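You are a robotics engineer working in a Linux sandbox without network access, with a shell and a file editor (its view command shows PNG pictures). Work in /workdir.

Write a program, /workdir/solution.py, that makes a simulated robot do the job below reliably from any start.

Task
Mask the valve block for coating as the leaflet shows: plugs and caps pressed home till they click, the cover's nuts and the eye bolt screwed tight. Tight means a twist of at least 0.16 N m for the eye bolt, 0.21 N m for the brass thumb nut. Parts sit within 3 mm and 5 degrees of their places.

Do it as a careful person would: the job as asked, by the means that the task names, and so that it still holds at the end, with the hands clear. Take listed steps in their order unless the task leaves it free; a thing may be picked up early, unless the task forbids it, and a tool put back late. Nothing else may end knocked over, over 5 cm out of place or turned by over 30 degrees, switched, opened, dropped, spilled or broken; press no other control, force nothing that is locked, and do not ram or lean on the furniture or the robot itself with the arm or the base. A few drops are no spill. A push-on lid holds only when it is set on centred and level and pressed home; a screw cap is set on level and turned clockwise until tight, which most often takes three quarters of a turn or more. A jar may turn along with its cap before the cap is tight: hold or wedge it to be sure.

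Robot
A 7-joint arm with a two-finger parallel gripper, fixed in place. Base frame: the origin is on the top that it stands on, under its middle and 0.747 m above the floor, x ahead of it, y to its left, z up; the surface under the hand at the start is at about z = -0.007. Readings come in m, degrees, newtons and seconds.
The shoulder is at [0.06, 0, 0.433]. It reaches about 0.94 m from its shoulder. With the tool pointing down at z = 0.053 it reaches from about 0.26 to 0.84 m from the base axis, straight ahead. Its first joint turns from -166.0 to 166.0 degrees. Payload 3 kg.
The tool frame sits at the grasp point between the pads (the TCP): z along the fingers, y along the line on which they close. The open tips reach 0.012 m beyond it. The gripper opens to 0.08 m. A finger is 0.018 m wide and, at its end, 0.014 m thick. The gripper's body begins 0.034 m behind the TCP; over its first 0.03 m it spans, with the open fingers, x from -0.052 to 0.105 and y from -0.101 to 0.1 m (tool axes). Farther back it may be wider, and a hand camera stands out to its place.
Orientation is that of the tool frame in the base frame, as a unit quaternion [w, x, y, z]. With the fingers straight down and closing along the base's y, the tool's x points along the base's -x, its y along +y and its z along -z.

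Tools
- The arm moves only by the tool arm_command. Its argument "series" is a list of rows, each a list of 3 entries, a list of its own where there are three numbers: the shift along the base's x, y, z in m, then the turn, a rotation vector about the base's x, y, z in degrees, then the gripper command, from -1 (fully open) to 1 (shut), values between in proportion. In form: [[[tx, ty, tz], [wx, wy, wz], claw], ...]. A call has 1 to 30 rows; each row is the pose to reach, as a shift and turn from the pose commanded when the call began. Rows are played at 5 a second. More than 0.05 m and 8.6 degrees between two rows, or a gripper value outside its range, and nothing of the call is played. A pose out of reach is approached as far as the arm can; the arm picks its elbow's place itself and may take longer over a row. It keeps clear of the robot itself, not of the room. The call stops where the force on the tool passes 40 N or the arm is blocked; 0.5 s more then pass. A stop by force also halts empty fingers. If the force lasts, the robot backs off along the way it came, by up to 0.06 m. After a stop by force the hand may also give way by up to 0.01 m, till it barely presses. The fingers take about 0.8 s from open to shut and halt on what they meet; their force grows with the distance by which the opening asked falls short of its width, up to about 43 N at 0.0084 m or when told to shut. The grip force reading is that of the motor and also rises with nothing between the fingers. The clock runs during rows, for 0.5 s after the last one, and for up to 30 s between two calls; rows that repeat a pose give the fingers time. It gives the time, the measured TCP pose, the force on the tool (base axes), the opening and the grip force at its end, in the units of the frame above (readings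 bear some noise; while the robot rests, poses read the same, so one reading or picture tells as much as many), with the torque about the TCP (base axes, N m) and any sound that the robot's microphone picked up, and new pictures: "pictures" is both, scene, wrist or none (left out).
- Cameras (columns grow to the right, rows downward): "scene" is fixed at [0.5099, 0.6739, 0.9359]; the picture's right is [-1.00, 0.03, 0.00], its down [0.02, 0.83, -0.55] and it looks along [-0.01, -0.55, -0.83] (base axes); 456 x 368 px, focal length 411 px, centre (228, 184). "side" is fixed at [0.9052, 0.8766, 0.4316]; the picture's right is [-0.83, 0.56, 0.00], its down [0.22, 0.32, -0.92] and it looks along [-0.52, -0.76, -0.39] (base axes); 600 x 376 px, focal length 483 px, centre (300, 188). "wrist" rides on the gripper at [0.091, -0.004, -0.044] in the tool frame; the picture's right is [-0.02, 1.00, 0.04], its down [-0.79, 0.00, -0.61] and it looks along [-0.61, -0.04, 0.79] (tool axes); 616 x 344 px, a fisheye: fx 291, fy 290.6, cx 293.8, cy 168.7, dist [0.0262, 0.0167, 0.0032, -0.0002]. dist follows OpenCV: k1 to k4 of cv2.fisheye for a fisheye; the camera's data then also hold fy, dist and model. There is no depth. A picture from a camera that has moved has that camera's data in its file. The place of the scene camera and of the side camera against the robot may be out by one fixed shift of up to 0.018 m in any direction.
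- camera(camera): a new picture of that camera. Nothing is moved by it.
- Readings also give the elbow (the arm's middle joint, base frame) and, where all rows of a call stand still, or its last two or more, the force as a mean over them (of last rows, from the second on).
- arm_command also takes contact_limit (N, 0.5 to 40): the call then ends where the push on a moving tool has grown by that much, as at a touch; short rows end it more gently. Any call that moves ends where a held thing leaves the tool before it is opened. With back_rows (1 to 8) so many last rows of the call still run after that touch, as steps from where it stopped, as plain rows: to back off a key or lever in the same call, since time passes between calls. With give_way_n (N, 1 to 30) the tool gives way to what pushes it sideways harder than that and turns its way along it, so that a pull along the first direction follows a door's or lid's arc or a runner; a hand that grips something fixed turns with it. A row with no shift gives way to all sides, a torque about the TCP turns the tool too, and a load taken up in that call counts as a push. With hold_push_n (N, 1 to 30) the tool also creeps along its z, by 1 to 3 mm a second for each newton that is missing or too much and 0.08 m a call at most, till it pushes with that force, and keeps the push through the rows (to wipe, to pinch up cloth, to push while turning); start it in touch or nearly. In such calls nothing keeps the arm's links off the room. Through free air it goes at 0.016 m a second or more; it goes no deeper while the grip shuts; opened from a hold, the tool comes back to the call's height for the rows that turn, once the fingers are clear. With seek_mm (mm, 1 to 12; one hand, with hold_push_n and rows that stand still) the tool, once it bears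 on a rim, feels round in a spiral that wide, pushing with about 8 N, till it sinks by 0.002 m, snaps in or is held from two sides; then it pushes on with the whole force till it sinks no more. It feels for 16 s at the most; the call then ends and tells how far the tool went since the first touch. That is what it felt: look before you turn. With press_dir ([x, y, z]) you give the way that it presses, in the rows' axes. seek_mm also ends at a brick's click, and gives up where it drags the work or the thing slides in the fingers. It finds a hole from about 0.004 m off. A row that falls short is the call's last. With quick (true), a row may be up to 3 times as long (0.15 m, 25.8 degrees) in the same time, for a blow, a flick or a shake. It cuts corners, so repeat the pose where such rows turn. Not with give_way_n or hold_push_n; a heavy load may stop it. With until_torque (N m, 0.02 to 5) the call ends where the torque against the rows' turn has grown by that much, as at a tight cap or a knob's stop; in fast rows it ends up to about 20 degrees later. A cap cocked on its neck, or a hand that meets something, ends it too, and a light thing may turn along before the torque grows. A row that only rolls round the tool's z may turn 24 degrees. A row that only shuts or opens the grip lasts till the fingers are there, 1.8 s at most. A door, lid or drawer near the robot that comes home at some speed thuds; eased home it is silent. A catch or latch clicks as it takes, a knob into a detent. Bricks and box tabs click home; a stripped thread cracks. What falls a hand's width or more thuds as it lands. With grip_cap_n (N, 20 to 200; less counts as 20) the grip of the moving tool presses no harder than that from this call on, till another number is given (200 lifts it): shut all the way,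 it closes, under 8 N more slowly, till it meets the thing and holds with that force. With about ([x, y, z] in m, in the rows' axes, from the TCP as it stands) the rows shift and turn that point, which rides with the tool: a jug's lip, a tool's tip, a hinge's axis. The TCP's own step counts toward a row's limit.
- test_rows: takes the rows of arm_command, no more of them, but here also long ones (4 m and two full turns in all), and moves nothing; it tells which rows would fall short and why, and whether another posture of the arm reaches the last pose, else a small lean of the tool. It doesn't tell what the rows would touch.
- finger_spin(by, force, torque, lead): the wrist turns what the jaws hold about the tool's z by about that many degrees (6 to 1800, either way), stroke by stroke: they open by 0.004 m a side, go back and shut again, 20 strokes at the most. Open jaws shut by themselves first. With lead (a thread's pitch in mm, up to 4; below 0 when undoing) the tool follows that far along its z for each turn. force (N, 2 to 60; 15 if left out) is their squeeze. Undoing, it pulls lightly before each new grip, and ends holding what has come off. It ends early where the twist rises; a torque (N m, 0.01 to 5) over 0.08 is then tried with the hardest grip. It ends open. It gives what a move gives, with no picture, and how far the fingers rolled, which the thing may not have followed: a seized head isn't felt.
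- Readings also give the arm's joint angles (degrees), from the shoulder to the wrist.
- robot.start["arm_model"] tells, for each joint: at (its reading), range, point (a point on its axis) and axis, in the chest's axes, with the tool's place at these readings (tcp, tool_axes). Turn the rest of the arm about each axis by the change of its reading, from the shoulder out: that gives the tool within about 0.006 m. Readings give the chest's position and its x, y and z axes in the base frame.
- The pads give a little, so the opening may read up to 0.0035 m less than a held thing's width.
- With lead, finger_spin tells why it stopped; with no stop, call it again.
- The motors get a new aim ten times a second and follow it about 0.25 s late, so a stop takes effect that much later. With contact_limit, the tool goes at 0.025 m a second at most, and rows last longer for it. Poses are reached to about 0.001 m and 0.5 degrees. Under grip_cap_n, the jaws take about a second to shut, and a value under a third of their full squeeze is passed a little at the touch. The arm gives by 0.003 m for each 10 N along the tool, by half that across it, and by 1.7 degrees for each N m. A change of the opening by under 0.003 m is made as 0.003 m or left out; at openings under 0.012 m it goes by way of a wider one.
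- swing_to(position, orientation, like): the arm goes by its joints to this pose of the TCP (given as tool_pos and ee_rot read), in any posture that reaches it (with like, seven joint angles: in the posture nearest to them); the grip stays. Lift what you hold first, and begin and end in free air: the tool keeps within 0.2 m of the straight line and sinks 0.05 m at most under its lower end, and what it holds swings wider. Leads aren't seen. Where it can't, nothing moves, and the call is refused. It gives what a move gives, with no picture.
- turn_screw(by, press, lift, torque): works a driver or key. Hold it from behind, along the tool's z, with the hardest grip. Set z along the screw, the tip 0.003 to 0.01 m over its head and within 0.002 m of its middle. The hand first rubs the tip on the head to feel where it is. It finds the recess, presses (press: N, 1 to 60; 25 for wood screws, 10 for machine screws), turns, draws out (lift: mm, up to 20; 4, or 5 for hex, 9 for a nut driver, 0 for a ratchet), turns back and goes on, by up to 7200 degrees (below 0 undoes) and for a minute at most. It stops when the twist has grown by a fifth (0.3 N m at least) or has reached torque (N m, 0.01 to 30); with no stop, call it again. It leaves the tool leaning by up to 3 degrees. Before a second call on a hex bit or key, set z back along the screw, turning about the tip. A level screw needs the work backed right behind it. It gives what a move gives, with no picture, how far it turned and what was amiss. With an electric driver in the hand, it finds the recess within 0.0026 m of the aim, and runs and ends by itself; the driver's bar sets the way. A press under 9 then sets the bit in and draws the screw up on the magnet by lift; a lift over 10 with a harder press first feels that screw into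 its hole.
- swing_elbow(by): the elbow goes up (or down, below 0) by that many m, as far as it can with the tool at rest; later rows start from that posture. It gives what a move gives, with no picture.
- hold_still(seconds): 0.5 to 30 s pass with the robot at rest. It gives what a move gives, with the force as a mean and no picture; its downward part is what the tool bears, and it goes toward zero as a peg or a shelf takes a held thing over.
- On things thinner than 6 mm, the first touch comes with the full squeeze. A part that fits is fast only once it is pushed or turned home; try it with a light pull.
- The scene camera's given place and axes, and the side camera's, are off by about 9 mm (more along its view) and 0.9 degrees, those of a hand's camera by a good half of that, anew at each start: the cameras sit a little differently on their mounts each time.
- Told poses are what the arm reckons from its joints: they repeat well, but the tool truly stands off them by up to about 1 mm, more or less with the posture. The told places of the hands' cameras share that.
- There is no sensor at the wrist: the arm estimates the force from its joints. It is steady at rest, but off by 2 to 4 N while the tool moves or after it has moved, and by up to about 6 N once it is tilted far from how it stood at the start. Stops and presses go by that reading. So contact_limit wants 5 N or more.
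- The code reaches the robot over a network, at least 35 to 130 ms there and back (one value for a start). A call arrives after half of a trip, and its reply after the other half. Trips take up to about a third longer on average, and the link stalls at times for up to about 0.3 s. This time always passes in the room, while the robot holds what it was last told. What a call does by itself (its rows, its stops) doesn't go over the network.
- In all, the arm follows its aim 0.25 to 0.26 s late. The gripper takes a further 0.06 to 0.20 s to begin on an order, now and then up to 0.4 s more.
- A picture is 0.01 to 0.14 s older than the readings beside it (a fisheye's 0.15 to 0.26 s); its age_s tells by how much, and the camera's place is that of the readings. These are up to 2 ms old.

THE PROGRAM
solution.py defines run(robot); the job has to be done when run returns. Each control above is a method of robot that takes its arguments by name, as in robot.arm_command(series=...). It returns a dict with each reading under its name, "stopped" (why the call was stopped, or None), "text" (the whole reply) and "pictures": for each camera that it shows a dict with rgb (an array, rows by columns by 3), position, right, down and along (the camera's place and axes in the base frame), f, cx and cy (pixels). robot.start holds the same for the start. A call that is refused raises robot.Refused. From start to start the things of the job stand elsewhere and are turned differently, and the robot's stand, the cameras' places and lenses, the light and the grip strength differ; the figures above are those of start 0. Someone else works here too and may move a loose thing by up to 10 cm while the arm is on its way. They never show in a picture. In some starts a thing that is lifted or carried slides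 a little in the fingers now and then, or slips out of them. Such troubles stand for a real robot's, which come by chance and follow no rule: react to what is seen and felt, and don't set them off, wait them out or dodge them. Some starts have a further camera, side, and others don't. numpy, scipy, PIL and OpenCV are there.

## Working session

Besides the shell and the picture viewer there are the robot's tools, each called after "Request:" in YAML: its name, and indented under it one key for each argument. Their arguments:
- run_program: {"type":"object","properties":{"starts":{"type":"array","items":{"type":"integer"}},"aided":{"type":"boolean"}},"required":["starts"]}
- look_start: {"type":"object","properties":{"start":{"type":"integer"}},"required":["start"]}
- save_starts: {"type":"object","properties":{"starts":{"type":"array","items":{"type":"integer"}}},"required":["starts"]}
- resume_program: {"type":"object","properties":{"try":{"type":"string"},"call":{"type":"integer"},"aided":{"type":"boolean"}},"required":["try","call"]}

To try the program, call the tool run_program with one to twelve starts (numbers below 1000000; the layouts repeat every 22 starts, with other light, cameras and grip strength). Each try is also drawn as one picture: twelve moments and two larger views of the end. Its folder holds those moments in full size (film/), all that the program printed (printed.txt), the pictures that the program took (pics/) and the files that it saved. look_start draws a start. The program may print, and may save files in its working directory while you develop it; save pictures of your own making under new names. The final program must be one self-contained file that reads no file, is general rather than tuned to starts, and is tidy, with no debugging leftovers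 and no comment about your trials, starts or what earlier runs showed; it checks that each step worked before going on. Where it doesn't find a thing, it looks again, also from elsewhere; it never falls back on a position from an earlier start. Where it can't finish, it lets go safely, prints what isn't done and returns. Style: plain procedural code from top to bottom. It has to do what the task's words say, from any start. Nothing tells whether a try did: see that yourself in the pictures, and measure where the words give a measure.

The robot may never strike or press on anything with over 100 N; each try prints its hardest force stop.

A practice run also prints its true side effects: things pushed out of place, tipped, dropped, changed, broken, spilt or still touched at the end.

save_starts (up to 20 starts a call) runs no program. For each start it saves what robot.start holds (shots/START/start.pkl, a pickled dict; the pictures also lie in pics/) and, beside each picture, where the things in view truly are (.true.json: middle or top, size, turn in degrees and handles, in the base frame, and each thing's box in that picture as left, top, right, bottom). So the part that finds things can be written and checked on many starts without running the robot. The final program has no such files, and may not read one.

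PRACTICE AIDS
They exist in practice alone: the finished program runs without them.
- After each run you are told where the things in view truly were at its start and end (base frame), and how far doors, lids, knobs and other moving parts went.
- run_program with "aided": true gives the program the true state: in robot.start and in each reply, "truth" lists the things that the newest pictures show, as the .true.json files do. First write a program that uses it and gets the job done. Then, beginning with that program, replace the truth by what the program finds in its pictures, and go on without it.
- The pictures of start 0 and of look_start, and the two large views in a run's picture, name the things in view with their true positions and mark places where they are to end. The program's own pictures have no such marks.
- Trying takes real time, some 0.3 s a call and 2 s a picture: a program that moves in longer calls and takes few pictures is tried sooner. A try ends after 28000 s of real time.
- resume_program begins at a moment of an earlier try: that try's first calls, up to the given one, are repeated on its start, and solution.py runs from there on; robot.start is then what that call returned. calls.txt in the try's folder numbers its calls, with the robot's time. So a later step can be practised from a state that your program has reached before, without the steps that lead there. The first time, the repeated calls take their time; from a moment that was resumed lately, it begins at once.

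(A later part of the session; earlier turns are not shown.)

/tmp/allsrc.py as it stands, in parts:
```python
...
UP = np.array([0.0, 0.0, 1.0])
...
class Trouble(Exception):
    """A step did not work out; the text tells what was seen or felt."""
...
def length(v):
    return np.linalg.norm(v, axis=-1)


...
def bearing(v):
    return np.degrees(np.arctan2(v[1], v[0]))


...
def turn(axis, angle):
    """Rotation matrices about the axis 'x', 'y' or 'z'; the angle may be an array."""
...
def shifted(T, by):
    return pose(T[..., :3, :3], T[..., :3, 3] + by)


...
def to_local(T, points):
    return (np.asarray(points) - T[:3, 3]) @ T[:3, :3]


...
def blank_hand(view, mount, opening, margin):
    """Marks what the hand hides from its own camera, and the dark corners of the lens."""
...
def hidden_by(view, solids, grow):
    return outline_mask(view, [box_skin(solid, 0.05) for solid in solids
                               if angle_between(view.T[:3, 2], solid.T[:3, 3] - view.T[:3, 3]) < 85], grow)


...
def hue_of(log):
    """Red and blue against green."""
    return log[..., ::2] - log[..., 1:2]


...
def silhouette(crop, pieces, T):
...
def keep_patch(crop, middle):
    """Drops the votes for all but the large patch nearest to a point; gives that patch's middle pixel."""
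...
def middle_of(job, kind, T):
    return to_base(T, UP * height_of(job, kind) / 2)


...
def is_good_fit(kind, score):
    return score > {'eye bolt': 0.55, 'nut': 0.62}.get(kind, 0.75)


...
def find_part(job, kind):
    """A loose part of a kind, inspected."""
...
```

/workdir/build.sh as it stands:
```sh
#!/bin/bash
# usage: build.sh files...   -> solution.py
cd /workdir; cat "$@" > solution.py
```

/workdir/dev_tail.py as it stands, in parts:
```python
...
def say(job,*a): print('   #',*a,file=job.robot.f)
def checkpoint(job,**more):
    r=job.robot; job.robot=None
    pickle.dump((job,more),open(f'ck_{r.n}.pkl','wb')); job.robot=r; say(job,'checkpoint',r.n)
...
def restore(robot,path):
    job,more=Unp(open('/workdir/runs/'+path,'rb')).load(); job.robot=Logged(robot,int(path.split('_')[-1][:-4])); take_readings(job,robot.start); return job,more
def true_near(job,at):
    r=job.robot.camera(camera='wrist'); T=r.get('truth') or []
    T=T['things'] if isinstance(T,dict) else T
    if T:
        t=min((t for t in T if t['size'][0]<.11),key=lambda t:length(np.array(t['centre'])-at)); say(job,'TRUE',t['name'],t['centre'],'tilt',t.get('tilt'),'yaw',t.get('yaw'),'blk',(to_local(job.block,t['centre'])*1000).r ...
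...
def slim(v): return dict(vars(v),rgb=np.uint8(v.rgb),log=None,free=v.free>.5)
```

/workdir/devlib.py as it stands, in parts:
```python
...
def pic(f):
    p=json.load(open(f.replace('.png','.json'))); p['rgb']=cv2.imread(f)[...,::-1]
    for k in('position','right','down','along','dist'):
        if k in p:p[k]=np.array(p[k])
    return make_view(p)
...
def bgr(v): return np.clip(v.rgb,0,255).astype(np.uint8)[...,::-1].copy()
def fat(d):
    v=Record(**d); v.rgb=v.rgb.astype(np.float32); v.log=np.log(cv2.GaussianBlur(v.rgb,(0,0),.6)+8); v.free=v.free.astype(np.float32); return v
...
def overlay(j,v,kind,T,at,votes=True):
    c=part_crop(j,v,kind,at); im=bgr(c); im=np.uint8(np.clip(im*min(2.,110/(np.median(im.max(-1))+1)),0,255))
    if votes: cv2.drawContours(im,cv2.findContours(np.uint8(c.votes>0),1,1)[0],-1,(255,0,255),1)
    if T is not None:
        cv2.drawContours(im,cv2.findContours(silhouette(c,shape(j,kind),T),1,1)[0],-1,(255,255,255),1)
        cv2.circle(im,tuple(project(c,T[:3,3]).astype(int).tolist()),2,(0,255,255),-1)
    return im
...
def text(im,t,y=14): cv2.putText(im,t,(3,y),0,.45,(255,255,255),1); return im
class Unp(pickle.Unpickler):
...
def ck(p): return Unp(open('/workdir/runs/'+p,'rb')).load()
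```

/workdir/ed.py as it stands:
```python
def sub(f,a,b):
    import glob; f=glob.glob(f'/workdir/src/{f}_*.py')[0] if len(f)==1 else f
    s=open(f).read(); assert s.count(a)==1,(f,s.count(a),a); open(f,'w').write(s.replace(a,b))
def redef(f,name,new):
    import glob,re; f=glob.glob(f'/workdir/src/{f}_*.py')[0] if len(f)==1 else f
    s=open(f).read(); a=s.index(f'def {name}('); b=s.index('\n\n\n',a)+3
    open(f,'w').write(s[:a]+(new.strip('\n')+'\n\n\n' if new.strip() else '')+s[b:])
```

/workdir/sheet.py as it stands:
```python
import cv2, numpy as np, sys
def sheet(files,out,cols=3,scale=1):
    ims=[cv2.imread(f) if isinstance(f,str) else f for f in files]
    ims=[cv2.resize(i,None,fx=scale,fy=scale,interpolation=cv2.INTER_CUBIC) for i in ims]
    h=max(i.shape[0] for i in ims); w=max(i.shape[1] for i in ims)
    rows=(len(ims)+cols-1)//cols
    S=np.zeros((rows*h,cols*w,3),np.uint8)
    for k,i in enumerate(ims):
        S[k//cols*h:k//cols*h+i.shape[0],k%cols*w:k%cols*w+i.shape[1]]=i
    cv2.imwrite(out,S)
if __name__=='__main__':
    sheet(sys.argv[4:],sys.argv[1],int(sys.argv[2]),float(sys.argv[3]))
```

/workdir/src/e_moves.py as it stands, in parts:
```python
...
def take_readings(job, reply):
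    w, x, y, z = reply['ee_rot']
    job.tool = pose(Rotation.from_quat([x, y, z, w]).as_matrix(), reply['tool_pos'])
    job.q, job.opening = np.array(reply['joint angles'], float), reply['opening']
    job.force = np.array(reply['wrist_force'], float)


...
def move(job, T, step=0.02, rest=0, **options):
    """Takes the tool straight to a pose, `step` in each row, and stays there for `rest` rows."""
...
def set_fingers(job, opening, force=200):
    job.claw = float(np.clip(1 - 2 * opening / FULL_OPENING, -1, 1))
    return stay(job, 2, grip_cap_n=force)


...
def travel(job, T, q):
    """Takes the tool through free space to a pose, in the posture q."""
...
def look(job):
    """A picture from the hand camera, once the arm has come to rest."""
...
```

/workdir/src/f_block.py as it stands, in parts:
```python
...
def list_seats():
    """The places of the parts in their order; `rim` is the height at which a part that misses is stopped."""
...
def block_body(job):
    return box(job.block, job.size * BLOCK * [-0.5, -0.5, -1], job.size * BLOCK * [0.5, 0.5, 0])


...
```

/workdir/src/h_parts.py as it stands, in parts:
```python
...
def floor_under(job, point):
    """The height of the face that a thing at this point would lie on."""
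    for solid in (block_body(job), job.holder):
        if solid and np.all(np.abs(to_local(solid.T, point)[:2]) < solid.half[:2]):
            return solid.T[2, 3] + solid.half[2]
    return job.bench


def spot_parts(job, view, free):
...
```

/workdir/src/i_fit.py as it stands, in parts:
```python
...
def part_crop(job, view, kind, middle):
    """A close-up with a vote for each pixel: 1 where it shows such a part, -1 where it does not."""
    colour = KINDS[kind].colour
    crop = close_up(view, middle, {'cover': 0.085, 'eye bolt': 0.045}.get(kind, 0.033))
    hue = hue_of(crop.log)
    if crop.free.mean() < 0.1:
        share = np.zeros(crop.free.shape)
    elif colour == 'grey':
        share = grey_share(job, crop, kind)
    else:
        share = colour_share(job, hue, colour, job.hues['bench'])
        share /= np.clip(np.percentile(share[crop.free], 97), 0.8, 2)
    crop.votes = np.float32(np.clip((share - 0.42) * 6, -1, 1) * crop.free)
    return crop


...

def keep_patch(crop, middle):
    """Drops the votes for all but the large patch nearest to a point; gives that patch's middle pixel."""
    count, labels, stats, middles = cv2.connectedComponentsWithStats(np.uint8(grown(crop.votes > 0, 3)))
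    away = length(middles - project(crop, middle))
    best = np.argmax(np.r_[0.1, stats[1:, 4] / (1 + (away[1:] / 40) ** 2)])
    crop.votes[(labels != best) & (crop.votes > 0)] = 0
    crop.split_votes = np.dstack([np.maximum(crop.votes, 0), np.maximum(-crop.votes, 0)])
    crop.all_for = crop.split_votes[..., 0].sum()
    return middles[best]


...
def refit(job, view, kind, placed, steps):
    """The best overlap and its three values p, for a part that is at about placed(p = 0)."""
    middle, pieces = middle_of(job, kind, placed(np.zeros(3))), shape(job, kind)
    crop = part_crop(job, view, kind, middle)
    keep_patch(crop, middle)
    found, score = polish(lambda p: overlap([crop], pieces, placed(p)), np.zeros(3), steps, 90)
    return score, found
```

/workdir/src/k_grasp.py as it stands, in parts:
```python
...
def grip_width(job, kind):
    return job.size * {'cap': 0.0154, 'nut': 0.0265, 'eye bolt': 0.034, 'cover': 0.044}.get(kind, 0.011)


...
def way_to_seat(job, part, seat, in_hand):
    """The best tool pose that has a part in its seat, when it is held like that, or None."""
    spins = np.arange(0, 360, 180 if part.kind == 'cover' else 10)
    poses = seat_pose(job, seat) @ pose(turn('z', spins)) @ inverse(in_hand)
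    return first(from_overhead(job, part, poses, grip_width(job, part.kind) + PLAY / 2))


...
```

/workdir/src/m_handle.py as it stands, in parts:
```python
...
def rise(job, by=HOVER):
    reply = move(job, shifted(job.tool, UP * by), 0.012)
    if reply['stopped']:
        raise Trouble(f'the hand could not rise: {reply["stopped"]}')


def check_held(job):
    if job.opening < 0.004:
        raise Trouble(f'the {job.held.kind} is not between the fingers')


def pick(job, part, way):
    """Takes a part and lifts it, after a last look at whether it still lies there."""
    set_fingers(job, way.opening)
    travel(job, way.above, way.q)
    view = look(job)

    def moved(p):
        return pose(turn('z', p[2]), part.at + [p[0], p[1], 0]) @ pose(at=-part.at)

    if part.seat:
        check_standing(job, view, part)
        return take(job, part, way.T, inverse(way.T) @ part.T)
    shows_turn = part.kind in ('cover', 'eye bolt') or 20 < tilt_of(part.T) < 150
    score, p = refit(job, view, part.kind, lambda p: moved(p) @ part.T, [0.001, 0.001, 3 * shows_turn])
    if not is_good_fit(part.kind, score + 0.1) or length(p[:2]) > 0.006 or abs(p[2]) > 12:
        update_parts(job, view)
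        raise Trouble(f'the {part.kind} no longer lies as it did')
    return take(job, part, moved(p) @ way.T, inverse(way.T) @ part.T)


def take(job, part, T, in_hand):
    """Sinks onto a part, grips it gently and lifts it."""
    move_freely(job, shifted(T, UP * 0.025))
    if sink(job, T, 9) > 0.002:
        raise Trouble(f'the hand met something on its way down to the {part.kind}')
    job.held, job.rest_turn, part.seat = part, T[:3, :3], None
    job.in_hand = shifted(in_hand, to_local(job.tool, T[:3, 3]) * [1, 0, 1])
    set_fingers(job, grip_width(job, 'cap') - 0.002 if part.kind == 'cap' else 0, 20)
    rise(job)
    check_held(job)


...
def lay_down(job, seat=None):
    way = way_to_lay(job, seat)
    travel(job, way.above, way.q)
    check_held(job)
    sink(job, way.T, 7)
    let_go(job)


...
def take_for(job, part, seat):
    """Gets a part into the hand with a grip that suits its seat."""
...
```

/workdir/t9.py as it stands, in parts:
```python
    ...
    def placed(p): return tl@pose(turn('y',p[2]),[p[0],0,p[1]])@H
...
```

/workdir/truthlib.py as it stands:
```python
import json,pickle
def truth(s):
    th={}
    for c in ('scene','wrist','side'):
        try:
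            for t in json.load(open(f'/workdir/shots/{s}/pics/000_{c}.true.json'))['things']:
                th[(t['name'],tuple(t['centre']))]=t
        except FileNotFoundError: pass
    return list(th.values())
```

```bash
cd /workdir; grep '#' runs/027_start7/log.txt | grep -v checkpoint | cut -c5-130 | sed 's/masking //; s/yellow stud //' | grep -v "likeliest 1\|^ pick\|^ inspect" | head -120
```

```text
 ===== red
 likeliest 2 red 0.96 tilt 90 [0.695, 0.142, 0.01]
 refit 0.98 [-0.3 -0.6  0.2]
 lay_down
 shift_part
 likeliest 2 red 0.96 tilt 90 [0.522, 0.141, 0.01]
 refit 0.96 [0.1 0.2 0.5]
 TRUE red plug [0.483, 0.356, 0.08] tilt 0 yaw 67.0 blk [108.1  -0.   45.3]
 load err [ 1.5 -0.1  1. ]
 set_in None
 check_standing 0.89
 TRUE red plug [0.483, 0.356, 0.04] tilt 0 yaw 68.0 blk [108.1  -0.    5.3]
 ===== red
 likeliest 2 red 0.94 tilt 90 [0.808, 0.261, 0.01]
 refit 0.98 [ 0.3  0.3 -0.1]
 lay_down
 shift_part
 likeliest 2 red 0.96 tilt 90 [0.512, 0.155, 0.01]
 refit 0.97 [0.1 0.2 0.3]
 TRUE red plug [0.42, 0.37, 0.082] tilt 3 yaw 57.0 blk [43.6 -1.4 47.3]
 load err [-1.2  0.1  1.4]
 set_in None
 check_standing 0.92
 TRUE red plug [0.421, 0.371, 0.04] tilt 0 yaw 58.0 blk [44.3 -0.2  5.3]
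 ===== blue
 likeliest 2 blue 0.94 tilt 102 [0.555, 0.342, 0.006]
 refit 0.94 [0.7 0.2 1.4]
 lay_down
 shift_part
 likeliest 2 blue 0.89 tilt 102 [0.431, 0.11, 0.006]
 refit 0.96 [ 0.6 -0.1  0.6]
 TRUE blue plug [0.391, 0.378, 0.083] tilt 1 yaw 119.0 blk [13.5 -0.6 48.3]
 load err [-1.2  0.5  0.1]
 set_in None
 check_standing 0.89
 TRUE blue plug [0.39, 0.379, 0.04] tilt 0 yaw 119.0 blk [12.3  0.2  5.3]
 ===== blue
 likeliest 2 blue 0.95 tilt 102 [0.579, 0.22, 0.006]
 refit 0.96 [-0.1  0.5  0.2]
 lay_down
 shift_part
 likeliest 2 blue 0.93 tilt 102 [0.545, 0.217, 0.006]
 refit 0.94 [-0.3 -0.1  0.1]
 TRUE blue plug [0.443, 0.327, 0.082] tilt 1 yaw -46.0 blk [ 76.1 -37.7  47.3]
 load err [0.  0.3 0.1]
 set_in None
 check_standing 0.89
 TRUE blue plug [0.443, 0.327, 0.04] tilt 0 yaw -45.0 blk [ 76.1 -37.7   5.3]
 ===== blue
 likeliest 2 blue 0.9 tilt 102 [0.755, 0.315, 0.006]
 refit 0.96 [ 0.   0.5 -0.5]
 lay_down
 shift_part
 likeliest 2 blue 0.93 tilt 102 [0.52, 0.151, 0.006]
 refit 0.95 [-0.1 -0.1  0. ]
 TRUE blue plug [0.43, 0.407, 0.082] tilt 0 yaw 14.0 blk [44.5 36.9 47.3]
 load err [-0.5  0.3 -0. ]
 set_in None
 check_standing 0.92
 TRUE blue plug [0.43, 0.408, 0.04] tilt 0 yaw 14.0 blk [44.3 37.9  5.3]
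 ===== green
 likeliest 2 green 0.94 tilt 96 [0.467, 0.241, 0.005]
 refit 0.96 [-0.4 -0.  -1.1]
 lay_down
 shift_part
 likeliest 2 green 0.95 tilt 96 [0.51, 0.209, 0.005]
 refit 0.97 [0.3 0.1 0.2]
 TRUE green plug [0.413, 0.335, 0.083] tilt 0 yaw -13.0 blk [ 45.1 -37.1  48.3]
 load err [-0.6 -0.1 -0.7]
 set_in None
 check_standing 0.93
 TRUE green plug [0.413, 0.335, 0.04] tilt 0 yaw -13.0 blk [ 45.1 -37.1   5.3]
 ===== green
 likeliest 2 green 0.94 tilt 96 [0.748, 0.373, 0.005]
 refit 0.97 [-0.3 -0.3  0.6]
 lay_down
 shift_part
 likeliest 2 green 0.93 tilt 96 [0.51, 0.211, 0.005]
 refit 0.96 [0.  0.2 0.2]
 TRUE green plug [0.452, 0.364, 0.082] tilt 0 yaw -25.0 blk [76.1  0.4 47.3]
 load err [ 0.2 -0.3  0.3]
 set_in None
 check_standing 0.92
 TRUE green plug [0.452, 0.364, 0.04] tilt 0 yaw -26.0 blk [76.1  0.4  5.3]
 ===== cap
 likeliest 2 cap 0.97 tilt 90 [0.382, 0.248, 0.005]
 mouth_darkness -0.06 angle 32 call 453
 refit 0.95 [ 0.2 -0.2  0.6]
 TROUBLE in lay_down a swing ended short: the held thing left the tool; the commanded pose is now the measured one
 lay_down
 likeliest 2 cap 0.93 tilt 90 [0.311, 0.231, 0.005]
 mouth_darkness 0.8 angle 142 call 477
 refit 0.97 [ 0.3 -0.5  0.9]
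 TRUE cap [0.381, 0.341, 0.09] tilt 0 yaw -164.0 blk [ 12.6 -38.9  55.3]
 load err [ 0.1  0.3 -0.3]
 set_in None
 check_standing 0.81
 TRUE cap [0.381, 0.341, 0.047] tilt 0 yaw -163.0 blk [ 12.6 -38.9  12.3]
 ===== cap
 likeliest 2 nut 0.88 tilt 0 [0.433, 0.176, 0.006]
 TROUBLE in inspect no cap is to be made out where one was seen
 likeliest 2 cap 0.97 tilt 90 [0.358, 0.098, 0.005]
 mouth_darkness 0.57 angle 127 call 529
 refit 0.91 [0.1 0.7 1.9]
 lay_down
 shift_part
 likeliest 2 cap 0.94 tilt 90 [0.319, 0.172, 0.005]
 mouth_darkness 0.04 angle 142 call 550
 refit 0.0 [0. 0. 0.]
 TROUBLE in pick the cap no longer lies as it did
 likeliest 2 nut 0.69 tilt 90 [0.327, 0.224, 0.01]
 likeliest 2 nut 0.82 tilt 0 [0.19, 0.179, 0.006]
 likeliest 2 cap 0.96 tilt 90 [0.655, 0.437, 0.005]
 mouth_darkness 0.5 angle 140 call 579
 refit 0.97 [0.2 0.1 0.1]
 lay_down
 shift_part
 likeliest 2 cap 0.97 tilt 90 [0.36, 0.132, 0.005]
 mouth_darkness 0.01 angle 33 call 600
 refit 0.97 [0.  0.6 0.4]
```

```bash
cd /workdir && cat > G.sh <<'EOF'
#!/bin/bash
# G.sh run_dir from_pattern : compact log
grep '#' /workdir/runs/$1/log.txt | cut -c5-${3:-140} | sed 's/masking //; s/yellow stud //; s/brass thumb //' | grep -v "likeliest 1\|^ pick\|^ inspect\|^ lay_down\|^ set_in\|checkpoint" | sed -n "/$2/,\$p"
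EOF
chmod +x G.sh; ./G.sh 027_start7 "call 600" | head -50; echo; ./G.sh 027_start0 "= cap" | head -50
```

```text
 mouth_darkness 0.01 angle 33 call 600
 refit 0.97 [0.  0.6 0.4]
 TRUE cap [0.4, 0.416, 0.09] tilt 2 yaw -8.0 blk [13.2 38.5 55.3]
 load err [ 0.1  0.6 -0.5]
 check_standing 0.79
 TRUE cap [0.4, 0.417, 0.047] tilt 0 yaw -9.0 blk [13.  39.5 12.3]
 ===== cap
 likeliest 2 cap 0.96 tilt 90 [0.328, 0.224, 0.005]
 mouth_darkness 0.07 angle 31 call 642
 refit 0.99 [-0.   0.2  0.7]
 TRUE cap [0.491, 0.394, 0.088] tilt 5 yaw -26.0 blk [106.8  38.8  53.3]
 load err [-0.3  0.1  1.9]
 check_standing 0.8
 TRUE cap [0.493, 0.394, 0.047] tilt 0 yaw -17.0 blk [108.8  39.2  12.3]
 ===== cap
 likeliest 2 cap 0.51 tilt 90 [0.455, 0.284, 0.005]
 TROUBLE in inspect no cap is to be made out where one was seen
 TROUBLE in inspect no cap is to be made out where one was seen
 likeliest 2 cap 0.96 tilt 90 [0.455, 0.283, 0.005]
 mouth_darkness 0.86 angle 141 call 695
 refit 0.46 [-1.9 -2.6  6.2]
 TROUBLE in pick the cap no longer lies as it did
 likeliest 2 cap 0.95 tilt 90 [0.455, 0.284, 0.005]
 mouth_darkness 0.83 angle 141 call 708
 refit 0.49 [ -4.5 -12.3   3.4]
 TROUBLE in pick the cap no longer lies as it did
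 likeliest 2 cap 0.96 tilt 90 [0.455, 0.284, 0.005]
 mouth_darkness 0.84 angle 141 call 721
 refit 0.52 [ -4.1 -12.    7.3]
 TROUBLE in pick the cap no longer lies as it did
 likeliest 2 cap 0.96 tilt 90 [0.455, 0.284, 0.005]
 mouth_darkness 0.94 angle 141 call 734
 refit 0.5 [ -5.  -12.5   1.4]
 TROUBLE in pick the cap no longer lies as it did
 likeliest 2 cap 0.96 tilt 90 [0.455, 0.284, 0.005]
 mouth_darkness 0.91 angle 141 call 747
 refit 0.46 [ -5.  -11.7  -5.2]
 TROUBLE in pick the cap no longer lies as it did
 likeliest 2 cap 0.96 tilt 90 [0.455, 0.284, 0.005]
 mouth_darkness 0.79 angle 141 call 760
 refit 0.5 [ -4.4 -11.8   3.4]
 TROUBLE in pick the cap no longer lies as it did

 ===== cap
 likeliest 2 cap 0.98 tilt 90 [0.497, 0.243, 0.001]
 mouth_darkness 0.37 angle 135 call 447
 refit 0.99 [-0.1 -0.2 -0.2]
 shift_part
 TROUBLE in inspect no cap is to be made out where one was seen
 likeliest 2 nut 0.89 tilt 0 [0.381, 0.075, 0.002]
 likeliest 2 cap 0.98 tilt 90 [0.478, 0.362, 0.001]
 mouth_darkness 0.66 angle 132 call 480
 refit 0.99 [ 0.1  0.1 -1.1]
 shift_part
 likeliest 2 cap 0.97 tilt 90 [0.554, 0.339, 0.001]
 mouth_darkness 0.92 angle 132 call 498
 refit 0.99 [-0.   0.3  0.5]
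 TRUE cap [0.51, 0.155, 0.086] tilt 3 yaw 112.0 blk [ 12.5 -39.4  54.6]
 load err [0.4 1.  0.4]
 check_standing 0.9
 TRUE cap [0.509, 0.155, 0.044] tilt 0 yaw 112.0 blk [ 13.  -40.3  12.6]
 ===== cap
 likeliest 2 cap 0.98 tilt 90 [0.814, 0.333, 0.001]
 mouth_darkness 0.1 angle 36 call 545
 refit 0.99 [-0.2 -0.4  0. ]
 TRUE cap [0.46, 0.07, 0.086] tilt 0 yaw -59.0 blk [111.1 -40.4  54.6]
 load err [ 0.7 -0.4  0.7]
 TROUBLE in set_in the cap does not go into its place
 likeliest 2 cap 0.97 tilt 90 [0.345, 0.16, 0.001]
 mouth_darkness 0.08 angle 38 call 596
 refit 0.99 [ 0.5 -0.4  0.5]
 TRUE cap [0.46, 0.07, 0.086] tilt 1 yaw -37.0 blk [111.1 -40.4  54.6]
 load err [0.4 0.4 0.9]
 TROUBLE in set_in the cap does not go into its place
 likeliest 2 cap 0.96 tilt 90 [0.492, 0.335, 0.001]
 mouth_darkness 1.0 angle 132 call 645
 refit 0.98 [0.4 0.9 1.1]
 TRUE cap [0.46, 0.071, 0.086] tilt 2 yaw -38.0 blk [110.3 -40.9  54.6]
 load err [ 0.3 -0.5  1.1]
 check_standing 0.88
 TRUE cap [0.46, 0.07, 0.044] tilt 0 yaw -33.0 blk [111.1 -40.4  12.6]
 ===== cap
 TROUBLE in inspect no cap is to be made out where one was seen
 likeliest 2 cap 0.93 tilt 90 [0.352, -0.276, 0.001]
 mouth_darkness 0.7 angle 132 call 688
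 refit 0.97 [0.1 0.3 0.2]
 shift_part
 likeliest 2 cap 0.96 tilt 90 [0.495, 0.335, 0.001]
 mouth_darkness 0.3 angle 41 call 707
 refit 0.97 [0.8 1.6 1.9]
 TRUE cap [0.579, 0.114, 0.086] tilt 2 yaw 53.0 blk [13.6 40.8 54.6]
 load err [0.7 0.6 0.6]
 TROUBLE in check_standing the cap does not stand in its place
```

```bash
cd /workdir && grep -v '#' runs/027_start7/log.txt | awk '$1>=454 && $1<=470' | cut -c1-250; echo; grep -v '#' runs/027_start0/log.txt | awk '$1>=552 && $1<=572' | cut -c1-290; ls runs/027_start7/pics | tail -5
```

```text
454 631.0 arm_c {'grip_cap_n': 200, 'rows': (2, [0, 0, 0], 0.0, 0.43)} [0.3929, 0.2392, 0.068] F [0.9, 0.7, -2.1] M 0.01 o 0.0229 0.0
455 632.6 swing {'q': [42, 33, -1, 140, 27, 3, -108], 'dq': 4, 'err': 0.1} [0.4328, 0.2802, 0.0807] F [0.5, 0.9, -0.5] M -0.03 o 0.0229 0.0
456 633.5 swing {'q': [42, 35, 1, 146, 27, -1, -106], 'dq': 5, 'err': 0.5} [0.3821, 0.2478, 0.0504] F [-0.1, 0.8, -0.6] M -0.08 o 0.0229 0.1
459 635.4 arm_c {'rows': (1, [0.1, -0.7, -15.1], 0.8, 0.43)} [0.3829, 0.2464, 0.0357] F [-0.2, 0.1, -1.1] M 0.06 o 0.0229 0.1
460 637.3 arm_c {'contact_limit': 9, 'rows': (7, [-0.2, 1.0, -25.1], 0.1, 0.43)} [0.3822, 0.2475, 0.0106] F [0.2, 0.2, 0.0] M 0.11 o 0.0229 0.1
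461 638.6 arm_c {'grip_cap_n': 20, 'rows': (2, [0, 0, 0], 0.0, 0.68)} [0.3821, 0.2475, 0.0107] F [0.2, 0.4, -0.1] M 0.12 o 0.0107 4.2 stopped in row 2: the held thing left the tool; the commanded pose is now the measured one
462 640.4 arm_c {'rows': (4, [0.0, 0.0, 40.0], 0.0, 0.68)} [0.3819, 0.2475, 0.0506] F [-0.3, 0.9, -0.2] M -0.06 o 0.0133 3.0
463 642.0 swing {'q': [42, 33, -1, 140, 22, 3, -105], 'dq': 1, 'err': 0.4} [0.4323, 0.2808, 0.081] F [-0.9, 0.7, 0.1] M -0.1 o 0.0133 2.9
464 644.0 swing {'q': [40, 35, -2, 137, 24, 5, -54], 'dq': 51, 'err': 29.2} [0.4556, 0.2649, 0.0731] F [0.1, 0.2, 0.3] M -0.02 o 0.0126 0.2 stopped: the held thing left the tool; the commanded pose is now the measured one
465 645.2 arm_c {'rows': (3, [0.0, 0.0, 31.6], 0.0, 0.68)} [0.4549, 0.2652, 0.1046] F [-0.2, 1.0, -0.7] M -0.02 o 0.0126 0.1
466 646.3 swing {'q': [35, 41, -7, 128, 21, 12, -54], 'dq': 0, 'err': 0.2} [0.5195, 0.21, 0.0511] F [-0.8, 0.7, 0.2] M 0.02 o 0.0126 0.0
467 649.1 arm_c {'contact_limit': 7, 'rows': (11, [0.2, -0.0, -40.0], 0.3, 0.68)} [0.5204, 0.2096, 0.011] F [0.1, 0.5, 0.7] M 0.07 o 0.0126 0.1
468 650.2 arm_c {'grip_cap_n': 200, 'rows': (2, [0, 0, 0], 0.0, 0.46)} [0.5203, 0.2096, 0.0109] F [0.1, 0.2, 0.7] M 0.08 o 0.0218 0.2
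469 651.5 arm_c {'rows': (4, [0.0, 0.0, 40.0], 0.0, 0.46)} [0.5199, 0.2094, 0.0514] F [1.7, 2.2, -1.2] M -0.09 o 0.0218 0.1
470 653.8 swing {'q': [43, 29, -2, 138, 15, 33, 7], 'dq': 0, 'err': 0.6} [0.365, 0.2687, 0.0872] F [0.2, 0.9, -1.4] M 0.08 o 0.0218 0.0

552 768.0 arm_c {'contact_limit': 9, 'rows': (7, [-0.6, 0.2, -25.4], 0.2, 0.22)} [0.8091, 0.3255, 0.0086] F [-0.2, -0.4, -2.5] M 0.03 o 0.031 0.0
553 769.6 arm_c {'grip_cap_n': 20, 'rows': (2, [0, 0, 0], 0.0, 0.67)} [0.809, 0.3255, 0.009] F [-1.2, 0.1, -0.6] M -0.14 o 0.0127 6.3 stopped in row 2: the held thing left the tool; the commanded pose is now the measured one
554 771.0 arm_c {'rows': (4, [0.0, 0.0, 40.0], 0.0, 0.67)} [0.8083, 0.3254, 0.0494] F [0.3, -0.6, -3.5] M 0.08 o 0.0127 5.8
555 775.1 swing {'q': [3, 52, 13, 96, 47, 37, -32], 'dq': 0, 'err': 0.8} [0.6892, 0.2272, 0.0984] F [-0.5, 1.5, -1.6] M 0.1 o 0.0127 6.7
556 778.8 swing {'q': [-10, 25, 12, 133, 44, 59, -156], 'dq': 1, 'err': 0.2} [0.4679, 0.1208, 0.1644] F [-0.7, 0.6, -4.3] M 0.04 o 0.0127 6.4
557 779.8 swing {'q': [-13, 36, 8, 129, 41, 55, -161], 'dq': 1, 'err': 0.5} [0.4635, 0.0628, 0.0951] F [-1.8, 0.5, -2.0] M 0.08 o 0.0127 6.6
561 781.7 arm_c {'rows': (1, [0.0, 0.0, 0.0], 0.0, 0.67)} [0.4636, 0.0631, 0.0954] F [-1.5, 0.3, -2.0] M 0.09 o 0.0127 6.0
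562 782.6 arm_c {'rows': (2, [0.1, 0.1, -20.5], 0.2, 0.67)} [0.4637, 0.0637, 0.075] F [-0.8, 1.2, -2.4] M 0.15 o 0.0127 6.7
563 784.0 arm_c {'contact_limit': 6, 'rows': (10, [-0.0, -0.5, -19.7], 0.2, 0.67)} [0.4639, 0.0633, 0.072] F [-1.4, 1.7, -2.3] M 0.17 o 0.0127 6.2 stopped in row 4: the force on the tool changed by as much as was asked; the commanded pose now lies on the row's line, as far along as the too
564 784.7 arm_c {'rows': (1, [0.0, 0.0, 2.9], 0.0, 0.67)} [0.464, 0.0634, 0.0749] F [-1.5, 2.1, -2.2] M 0.11 o 0.0127 6.4
565 785.4 arm_c {'rows': (1, [0.4, -1.5, 0.0], 0.3, 0.67)} [0.464, 0.0624, 0.0754] F [-1.2, 1.8, -1.7] M 0.1 o 0.0127 6.6
566 786.8 arm_c {'contact_limit': 6, 'rows': (11, [0.4, -0.5, -20.1], 0.3, 0.67)} [0.4638, 0.0619, 0.0709] F [-0.7, 2.8, -1.5] M 0.24 o 0.0145 13.5 stopped in row 4: the force on the tool changed by as much as was asked; the commanded pose now lies on the row's line, as far along as the to
567 787.5 arm_c {'rows': (1, [0.0, 0.0, 4.0], 0.0, 0.67)} [0.4644, 0.0621, 0.0753] F [-1.5, 1.5, -2.3] M 0.03 o 0.0151 8.4
568 788.3 arm_c {'rows': (1, [-1.5, 2.4, -0.4], 0.3, 0.67)} [0.4627, 0.0644, 0.075] F [-1.1, 0.9, -2.8] M 0.11 o 0.0151 8.1
569 789.6 arm_c {'contact_limit': 6, 'rows': (10, [0.2, 0.1, -19.7], 0.4, 0.67)} [0.4622, 0.0647, 0.0713] F [-0.3, 1.0, -2.4] M 0.28 o 0.0151 8.1 stopped in row 4: the force on the tool changed by as much as was asked; the commanded pose now lies on the row's line, as far along as the tool
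570 790.3 arm_c {'rows': (1, [0.0, 0.0, 3.6], 0.0, 0.67)} [0.4629, 0.0642, 0.0748] F [-1.1, 0.5, -3.3] M 0.21 o 0.0151 8.3
571 791.0 arm_c {'rows': (1, [2.1, -0.2, 0.1], 0.2, 0.67)} [0.4649, 0.0641, 0.0748] F [-0.8, 0.0, -3.3] M 0.17 o 0.0151 8.0
572 792.3 arm_c {'contact_limit': 6, 'rows': (10, [0.1, -0.1, -19.5], 0.3, 0.67)} [0.4646, 0.0641, 0.0711] F [-1.3, -0.4, -3.1] M 0.15 o 0.0151 8.0 stopped in row 4: the force on the tool changed by as much as was asked; the commanded pose now lies on the row's line, as far along as the to
817_wrist.png
820_wrist.json
820_wrist.png
825_wrist.json
825_wrist.png
```

```bash
cd /workdir && cat > t11.py <<'EOF'
from devlib import *
ims=[]
for r in ('027_start0','027_start7'):
    j,_=ck(r+'/'+os.path.basename(sorted(glob.glob(f'runs/{r}/ck_*'))[0]))
    for f in sorted(glob.glob(f'runs/{r}/load_*.pkl'),key=lambda f:int(f.split('_')[-1][:-4])):
        v,k,tool,H,o,t=Unp(open(f,'rb')).load()
        if k=='cap': ims.append(text(overlay(j,fat(v),k,tool@H,middle_of(j,k,tool@H),False),f'{f[-7:-4]} o{o}'))
while len(ims)%5: ims.append(ims[0]*0)
cv2.imwrite('v/a.png',np.vstack([np.hstack(ims[i:i+5]) for i in range(0,len(ims),5)]))
EOF
python3 t11.py; grep "'grip_cap_n': 20,.* 0.6[0-9])" runs/027_start*/log.txt | cut -c1-200 | sed 's/arm_c.*M / /'; grep "0.6[0-9])" runs/024_start0/log.txt | cut -c1-170 | head -20
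```

```text
runs/027_start0/log.txt:454 629.2  0.18 o 0.0149 0.0
runs/027_start0/log.txt:487 676.2  0.08 o 0.0137 3.7
runs/027_start0/log.txt:506 704.4  -0.01 o 0.0135 3.4 stopped in row 2: the held thing left the 
runs/027_start0/log.txt:553 769.6  -0.14 o 0.0127 6.3 stopped in row 2: the held thing left the 
runs/027_start0/log.txt:604 836.9  0.3 o 0.0132 4.4 stopped in row 2: the held thing left the 
runs/027_start0/log.txt:653 898.8  0.3 o 0.0132 4.4 stopped in row 2: the held thing left the t
runs/027_start0/log.txt:695 951.4  0.17 o 0.0132 4.9
runs/027_start0/log.txt:715 979.8  0.41 o 0.0132 4.7 stopped in row 2: the held thing left the too
runs/027_start0/log.txt:774 1058.5  0.26 o 0.0138 3.5
runs/027_start0/log.txt:793 1086.8  0.31 o 0.013 4.4 stopped in row 2: the held thing left the 
runs/027_start7/log.txt:461 638.6  0.12 o 0.0107 4.2 stopped in row 2: the held thing left the 
runs/027_start7/log.txt:486 679.0  0.19 o 0.0137 3.3
runs/027_start7/log.txt:536 751.0  0.09 o 0.01 21.1 stopped in row 2: the held thing left the t
runs/027_start7/log.txt:586 832.0  0.04 o 0.0137 3.8
runs/027_start7/log.txt:609 867.9  0.17 o 0.0133 2.4
runs/027_start7/log.txt:650 928.4  0.0 o 0.0129 1.4 stopped in row 2: the held thing left the t
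109 135.7 arm_c {'rows': (2, [0, 0, 0], 0.0, 0.67)} [0.4975, 0.2428, 0.0112] F [-1.2, -1.5, -1.8] M 0.2 o 0.0133 1.3
110 137.1 arm_c {'rows': (4, [0.0, 0.0, 40.0], 0.0, 0.67)} [0.4968, 0.2429, 0.0507] F [-0.9, -0.7, -0.7] M -0.14 o 0.0133 1.3
113 142.9 arm_c {'contact_limit': 7, 'rows': (10, [-0.2, -0.4, -39.9], 0.3, 0.67)} [0.4122, 0.1571, 0.0117] F [-2.1, -1.1, 0.9] M 0.23 o 0.0133 1.9
130 166.7 arm_c {'rows': (2, [0, 0, 0], 0.0, 0.67)} [0.4037, 0.1603, 0.0088] F [-0.7, 0.6, 0.4] M 0.03 o 0.0139 1.7
131 168.1 arm_c {'rows': (4, [0.0, 0.0, 40.0], 0.0, 0.67)} [0.4036, 0.1605, 0.0491] F [0.2, -0.4, 0.1] M -0.08 o 0.0139 2.5
140 178.8 arm_c {'rows': (1, [0.3, 0.4, -15.2], 0.3, 0.67)} [0.5079, 0.1632, 0.0775] F [-0.5, 3.4, 1.8] M 0.17 o 0.0139 2.0
141 181.1 arm_c {'contact_limit': 7, 'rows': (8, [-0.5, -0.6, -29.2], 0.6, 0.67)} [0.5074, 0.1622, 0.0524] F [-1.9, 2.6, 0.9] M 0.22 o 0.0149 5.9 stopped in row 8: the fo
143 182.2 arm_c {'rows': (2, [0.0, 0.0, -2.0], 0.0, 0.67)} [0.5074, 0.1626, 0.0517] F [-2.2, 2.5, 4.4] M 0.15 o 0.0149 6.7
144 183.1 arm_c {'rows': (2, [0.0, 0.0, -2.0], 0.0, 0.67)} [0.5074, 0.1627, 0.0508] F [-3.8, 1.9, 7.9] M 0.14 o 0.0149 6.9
145 184.1 arm_c {'rows': (2, [0.0, 0.0, -2.0], 0.0, 0.67)} [0.5072, 0.1627, 0.0489] F [-3.6, 1.8, 8.1] M 0.13 o 0.0149 6.2
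146 185.0 arm_c {'rows': (2, [0.0, 0.0, -2.0], 0.0, 0.67)} [0.5071, 0.1629, 0.046] F [-2.2, 2.7, 5.0] M 0.11 o 0.0143 3.1
176 220.9 arm_c {'rows': (2, [0, 0, 0], 0.0, 0.67)} [0.4782, 0.3633, 0.0068] F [0.1, -1.0, -0.6] M 0.13 o 0.0138 2.6
177 222.3 arm_c {'rows': (4, [0.0, 0.0, 40.0], 0.0, 0.67)} [0.4779, 0.3627, 0.0462] F [-1.0, 0.2, -0.7] M -0.08 o 0.0138 2.8
179 229.2 arm_c {'contact_limit': 7, 'rows': (11, [-0.1, 0.5, -40.0], 0.2, 0.67)} [0.4923, 0.2979, 0.0076] F [-0.8, -1.5, -0.8] M 0.09 o 0.0138 3.0
195 250.6 arm_c {'rows': (2, [0, 0, 0], 0.0, 0.67)} [0.4934, 0.3076, 0.0092] F [-1.7, 3.0, 0.2] M 0.3 o 0.0137 3.6
196 251.9 arm_c {'rows': (4, [0.0, 0.0, 40.0], 0.0, 0.67)} [0.4929, 0.3072, 0.0491] F [-0.9, 1.2, -0.3] M 0.35 o 0.0137 3.4
205 261.7 arm_c {'rows': (1, [0.4, 0.0, -14.9], 0.1, 0.67)} [0.4594, 0.0784, 0.0764] F [-1.2, 3.1, 2.5] M 0.34 o 0.0137 3.2
206 263.1 arm_c {'contact_limit': 7, 'rows': (8, [-1.1, -0.4, -29.1], 0.2, 0.67)} [0.4579, 0.0778, 0.0589] F [-1.4, 2.6, 1.5] M 0.29 o 0.0137 2.6 stopped in row 5: the he
208 264.1 arm_c {'rows': (2, [0.0, 0.0, -2.0], 0.0, 0.67)} [0.4579, 0.0779, 0.0569] F [-1.8, 3.0, 1.4] M 0.28 o 0.0141 5.4
209 265.0 arm_c {'rows': (2, [0.0, 0.0, -2.0], 0.0, 0.67)} [0.4577, 0.0783, 0.0548] F [-2.0, 3.1, 1.5] M 0.27 o 0.0141 5.7
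```

View /workdir/v/a.png

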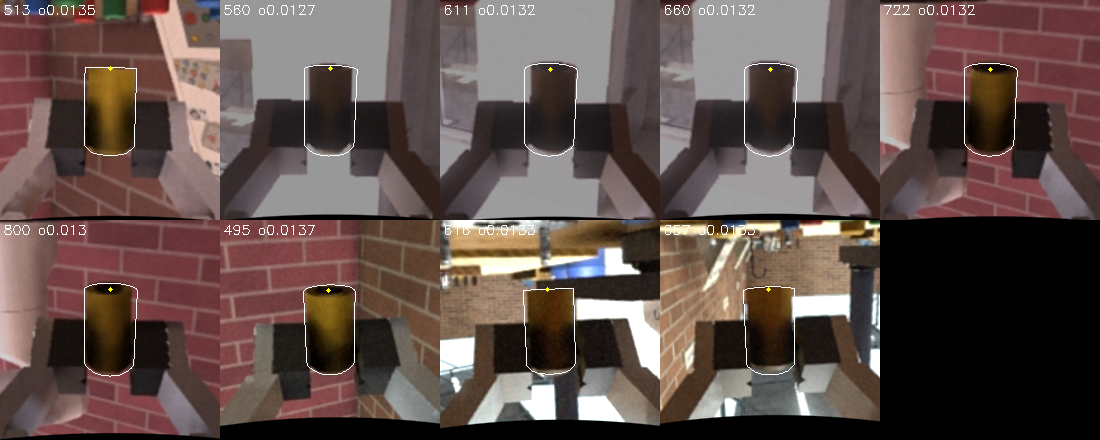

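```bash
cd /workdir && ./G.sh 027_start0 "call 707" | uniq -c | head -34; grep -v '#' runs/027_start0/log.txt | awk '$1>=454 && $1<=460' | cut -c1-220; python3 sheet.py v/a.png 3 0.8 runs/027_start7/pics/{700,713}_wrist.png runs/027_start0/pics/{707,447}_wrist.png $(ls runs/027_start0/pics/*.png | sort -t/ -k4 -n | awk -F/ '$4+0>850' | head -2) 2>&1 | tail -1; ls runs/027_start7/pics/*.png | tail -22 | xargs -n1 basename | tr '\n' ' '
```

```text
      1  mouth_darkness 0.3 angle 41 call 707
      1  refit 0.97 [0.8 1.6 1.9]
      1  TRUE cap [0.579, 0.114, 0.086] tilt 2 yaw 53.0 blk [13.6 40.8 54.6]
      1  load err [0.7 0.6 0.6]
      1  TROUBLE in check_standing the cap does not stand in its place
      1  likeliest 2 nut 0.83 tilt 0 [0.197, -0.25, 0.002]
      1  likeliest 2 cap 0.98 tilt 90 [0.499, 0.242, 0.001]
      1  mouth_darkness 0.56 angle 135 call 767
      1  refit 0.99 [-0.2 -0.2 -0.5]
      1  shift_part
      1  likeliest 2 cap 0.96 tilt 90 [0.532, 0.338, 0.001]
      1  mouth_darkness 0.79 angle 132 call 786
      1  refit 0.98 [-0.2  0.   0.5]
      1  TRUE cap [0.579, 0.115, 0.087] tilt 2 yaw 7.0 blk [12.8 40.3 55.6]
      1  load err [ 0.2  0.2 -0.2]
      1  TROUBLE in inspect no cap is to be made out where one was seen
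      5  search
      2  TROUBLE in inspect there is no place to look from
      1  search
      1  TROUBLE in inspect there is no place to look from
      1  search
      2  TROUBLE in inspect there is no place to look from
      1  search
      1  TROUBLE in inspect there is no place to look from
      1  search
      1  TROUBLE in inspect there is no place to look from
      1  search
      1  TROUBLE in inspect there is no place to look from
      1  search
      1  TROUBLE in inspect there is no place to look from
      1  search
      1  TROUBLE in inspect there is no place to look from
      1  search
      1  TROUBLE in inspect there is no place to look from
454 629.2 arm_c {'grip_cap_n': 20, 'rows': (2, [0, 0, 0], 0.0, 0.67)} [0.4971, 0.2434, 0.0104] F [-0.4, 1.2, -2.3] M 0.18 o 0.0149 0.0
455 630.5 arm_c {'rows': (4, [0.0, 0.0, 40.0], 0.0, 0.67)} [0.4971, 0.2436, 0.05] F [-0.6, 0.4, -0.2] M 0.11 o 0.0149 0.1
456 633.0 swing {'q': [35, 15, -5, 143, -35, 16, -169], 'dq': 0, 'err': 0.6} [0.4762, 0.26, 0.1981] F [0.2, 0.5, -1.9] M -0.01 o 0.0149 0.2
457 636.3 swing {'q': [-42, 34, 9, 146, 12, 8, -59], 'dq': 0, 'err': 0.4} [0.3924, -0.2022, 0.0513] F [-0.3, -1.0, -1.0] M 0.14 o 0.0149 0.0
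458 639.0 arm_c {'contact_limit': 7, 'rows': (11, [-0.0, 0.2, -40.4], 0.3, 0.67)} [0.3921, -0.2019, 0.0109] F [0.0, -0.3, -0.9] M 0.06 o 0.0149 0.0
459 640.2 arm_c {'grip_cap_n': 200, 'rows': (2, [0, 0, 0], 0.0, 0.4)} [0.3925, -0.2022, 0.0111] F [0.0, -0.4, -0.5] M 0.08 o 0.0238 0.1
460 641.5 arm_c {'rows': (4, [0.0, 0.0, 40.0], 0.0, 0.4)} [0.3918, -0.2017, 0.0505] F [-0.7, -0.8, -1.7] M 0.01 o 0.0238 0.0

731_wrist.png 735_wrist.png 741_wrist.png 745_wrist.png 749_wrist.png 753_wrist.png 758_wrist.png 763_wrist.png 766_wrist.png 771_wrist.png 777_wrist.png 780_wrist.png 785_wrist.png 790_wrist.png 793_wrist.png 798_wrist.png 803_wrist.png 806_wrist.png 812_wrist.png 817_wrist.png 820_wrist.png 825_wrist.png 
```

```bash
cd /workdir && grep -n camera runs/027_start7/calls.txt | tail -3; grep -c camera runs/027_start7/calls.txt; ls runs/027_start7/pics/*.png | wc -l; ls runs/027_start7/pics/*.png | head -5; cat >> devlib.py <<'EOF'
def job_at(run,call):
    ns=sorted(int(f.split('_')[-1][:-4]) for f in glob.glob(f'/workdir/runs/{run}/ck_*.pkl'))
    n=max([n for n in ns if n<=call] or ns[:1]); return ck(f'{run}/ck_{n}.pkl')[0]
def view_at(run,call,j=None,opening=.03):
    """first picture taken at or after this call"""
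    calls=[int(l.split()[0].rstrip(':.')) for l in open(f'/workdir/runs/{run}/calls.txt') if 'camera' in l]
    fs=sorted((f for f in glob.glob(f'/workdir/runs/{run}/pics/*_wrist.png') if not os.path.basename(f).startswith('000')),key=lambda f:int(os.path.basename(f).split('_')[0]))
    assert len(fs)==len(calls),(len(fs),len(calls))
    k=next(i for i,c in enumerate(calls) if c>=call); v=pic(fs[k]); v.call=calls[k]
    if j: v.T=v.told@j.camera_fix; blank_hand(v,j.mount@j.camera_fix,opening,5)
    return v
def tile(ims,n,out='v/a.png',scale=1):
    ims=[cv2.resize(i,None,fx=scale,fy=scale,interpolation=cv2.INTER_AREA) for i in ims]
    while len(ims)%n: ims.append(ims[0]*0)
    cv2.imwrite('/workdir/'+out,np.vstack([np.hstack(ims[i:i+n]) for i in range(0,len(ims),n)]))
EOF
cat > V.py <<'EOF'
# V.py run:call ...  -> v/a.png
from devlib import *
ims=[]
for a in sys.argv[1:]:
    if ':' in a: run,a=a.split(':')
    v=view_at(run,int(a)); ims.append(text(bgr(v),f'{run} {v.call}'))
tile(ims,min(len(ims),2 if len(ims)<5 else 3),scale=1 if len(ims)<5 else .75)
EOF
python3 V.py 027_start7:696 695 027_start0:707 727 447 900
```

```text
757:757 1093.0 s camera
760:760 1097.6 s camera
765:765 1105.6 s camera
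144
147
runs/027_start7/pics/000_scene.png
runs/027_start7/pics/000_side.png
runs/027_start7/pics/000_wrist.png
runs/027_start7/pics/003_wrist.png
runs/027_start7/pics/007_wrist.png
```

View /workdir/v/a.png

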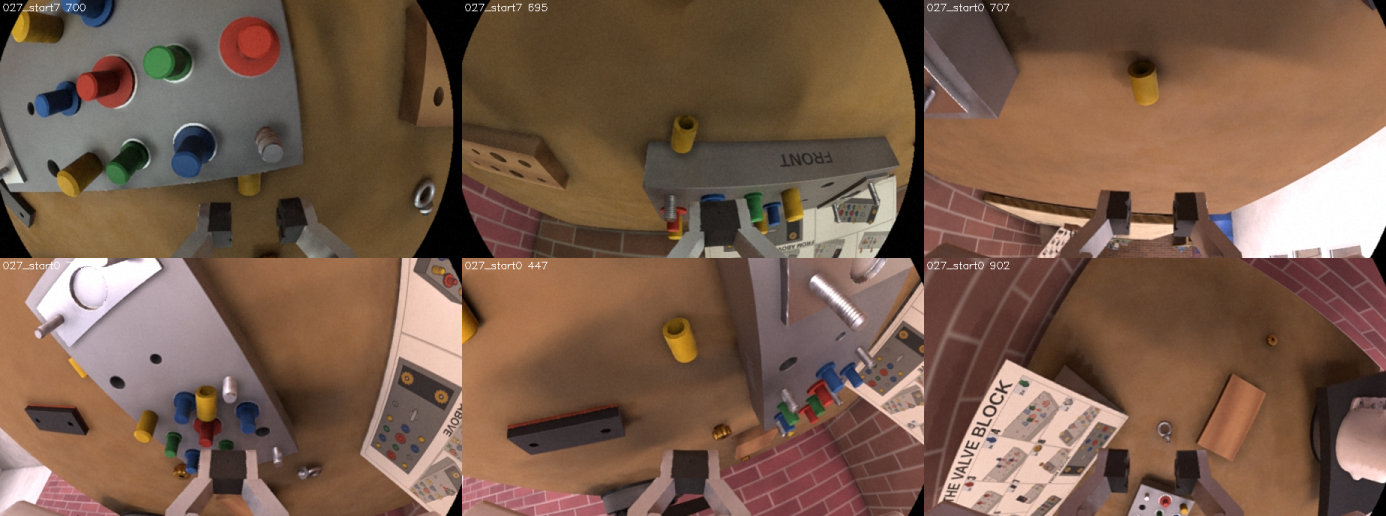

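```bash
cd /workdir && cat > e_.py <<'EOF'
from ed import *
sub('e',"    job.force = np.array(reply['wrist_force'], float)\n","    job.squeeze, job.twist = reply['gripper_force'], reply['wrist_torque'][2]\n")
sub('i',"""    hue = hue_of(crop.log)
    if crop.free.mean() < 0.1:""","""    for solid in (block_body(job), job.holder):
        sides = np.trunc(np.clip(to_local(solid.T, [middle, view.T[:3, 3]]) / solid.half, -1, 1))
        if sides[0].any() and not np.any(sides[0] * sides[1] > 0):
            crop.free &= ~hidden_by(crop, [solid], 2)
    hue = hue_of(crop.log)
    if crop.free.mean() < 0.1:""")
sub('i',"""    keep_patch(crop, middle)
    found, score""","""    if np.mean(crop.free[silhouette(crop, pieces, placed(np.zeros(3))) > 0]) < 0.5:
        return None, np.zeros(3)
    keep_patch(crop, middle)
    found, score""")
sub('i','''for a part that is at about placed(p = 0)."""''','''for a part that is at about placed(p = 0).
    The overlap is None where most of the part is hidden."""''')
sub('m',"    if not is_good_fit(part.kind, score + 0.1) or length(p[:2]) > 0.006 or abs(p[2]) > 12:","    if length(p[:2]) > 0.006 or abs(p[2]) > 12 or not (score is None or is_good_fit(part.kind, score + 0.1)):")
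redef('m','check_held','''
def is_holding(job):
    return job.opening > 0.004 and job.squeeze > 0.5


def check_held(job):
    if not is_holding(job):
        raise Trouble(f'the {job.held.kind} is not between the fingers')


def grip(job, kind):
    """Shuts the fingers gently; on a soft cap only just enough to carry it, so that it stays round."""
    if kind != 'cap':
        set_fingers(job, 0, 20)
        return
    for squash in (0.0014, 0.002, 0.0026):
        set_fingers(job, grip_width(job, kind) + 0.003)
        set_fingers(job, grip_width(job, kind) - squash)
        if job.squeeze > 1.2:
            return
''')
sub('m',"    set_fingers(job, grip_width(job, 'cap') - 0.002 if part.kind == 'cap' else 0, 20)\n","    grip(job, part.kind)\n")
EOF
python3 e_.py; ls runs/027_start0/ck_* | head -20 | xargs -n1 basename | tr '\n' ' '
cat > m2.py <<'EOF'
def run(robot):
    job,m=restore(robot,'027_start0/ck_40.pkl'); seats=list_seats(); D=[]
    for seat,dirs in ((seats[8],[(1,0),(-1,0)]),(seats[10],[(0,1),(0,-1)])):
        part=find_part(job,'cap'); take_for(job,part,seat)
        way=way_to_seat(job,part,seat,job.in_hand); travel(job,way.above,way.q)
        S=turn('z',bearing(way.T[:,0])); depth=job.size*(seat.rim-seat.at[2]); z=0
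        for r,d in [(0,dirs[0])]+[(r,d) for r in (.0008,.0014,.002,.0026) for d in dirs]:
            G=shifted(way.T,S@np.r_[d,0]*r+UP*(depth-z))
            move(job,shifted(G,UP*.003)); move(job,shifted(G,UP*.002)); a=look(job)
            move(job,shifted(G,-UP*.0035),.002); b=look(job); e=(job.tool-shifted(way.T,UP*depth))[:3,3]@S*1000
            t=true_near(job,job.tool[:3,3]); D.append((slim(a),slim(b),job.tool@job.in_hand,r,d))
            err=(t['centre']-middle_of(job,'cap',job.tool@job.in_hand))@S*1000
            say(job,'TEST',r,d,'at',e.round(1),'moved',err.round(1),t['tilt'],job.opening,job.squeeze,job.robot.last['wrist_force'])
            if err[2]>1.8: z=err[2]/1000-.0005
            rise(job,.0065)
            if z>.007 or t['tilt']>15: break
        lay_down(job)
    checkpoint(job,D=D)
EOF
./build.sh src/*.py dev_tail.py m2.py; python3 -c "import solution"
```

```text
ck_112.pkl ck_149.pkl ck_213.pkl ck_273.pkl ck_345.pkl ck_384.pkl ck_39.pkl ck_441.pkl ck_538.pkl ck_679.pkl 
```

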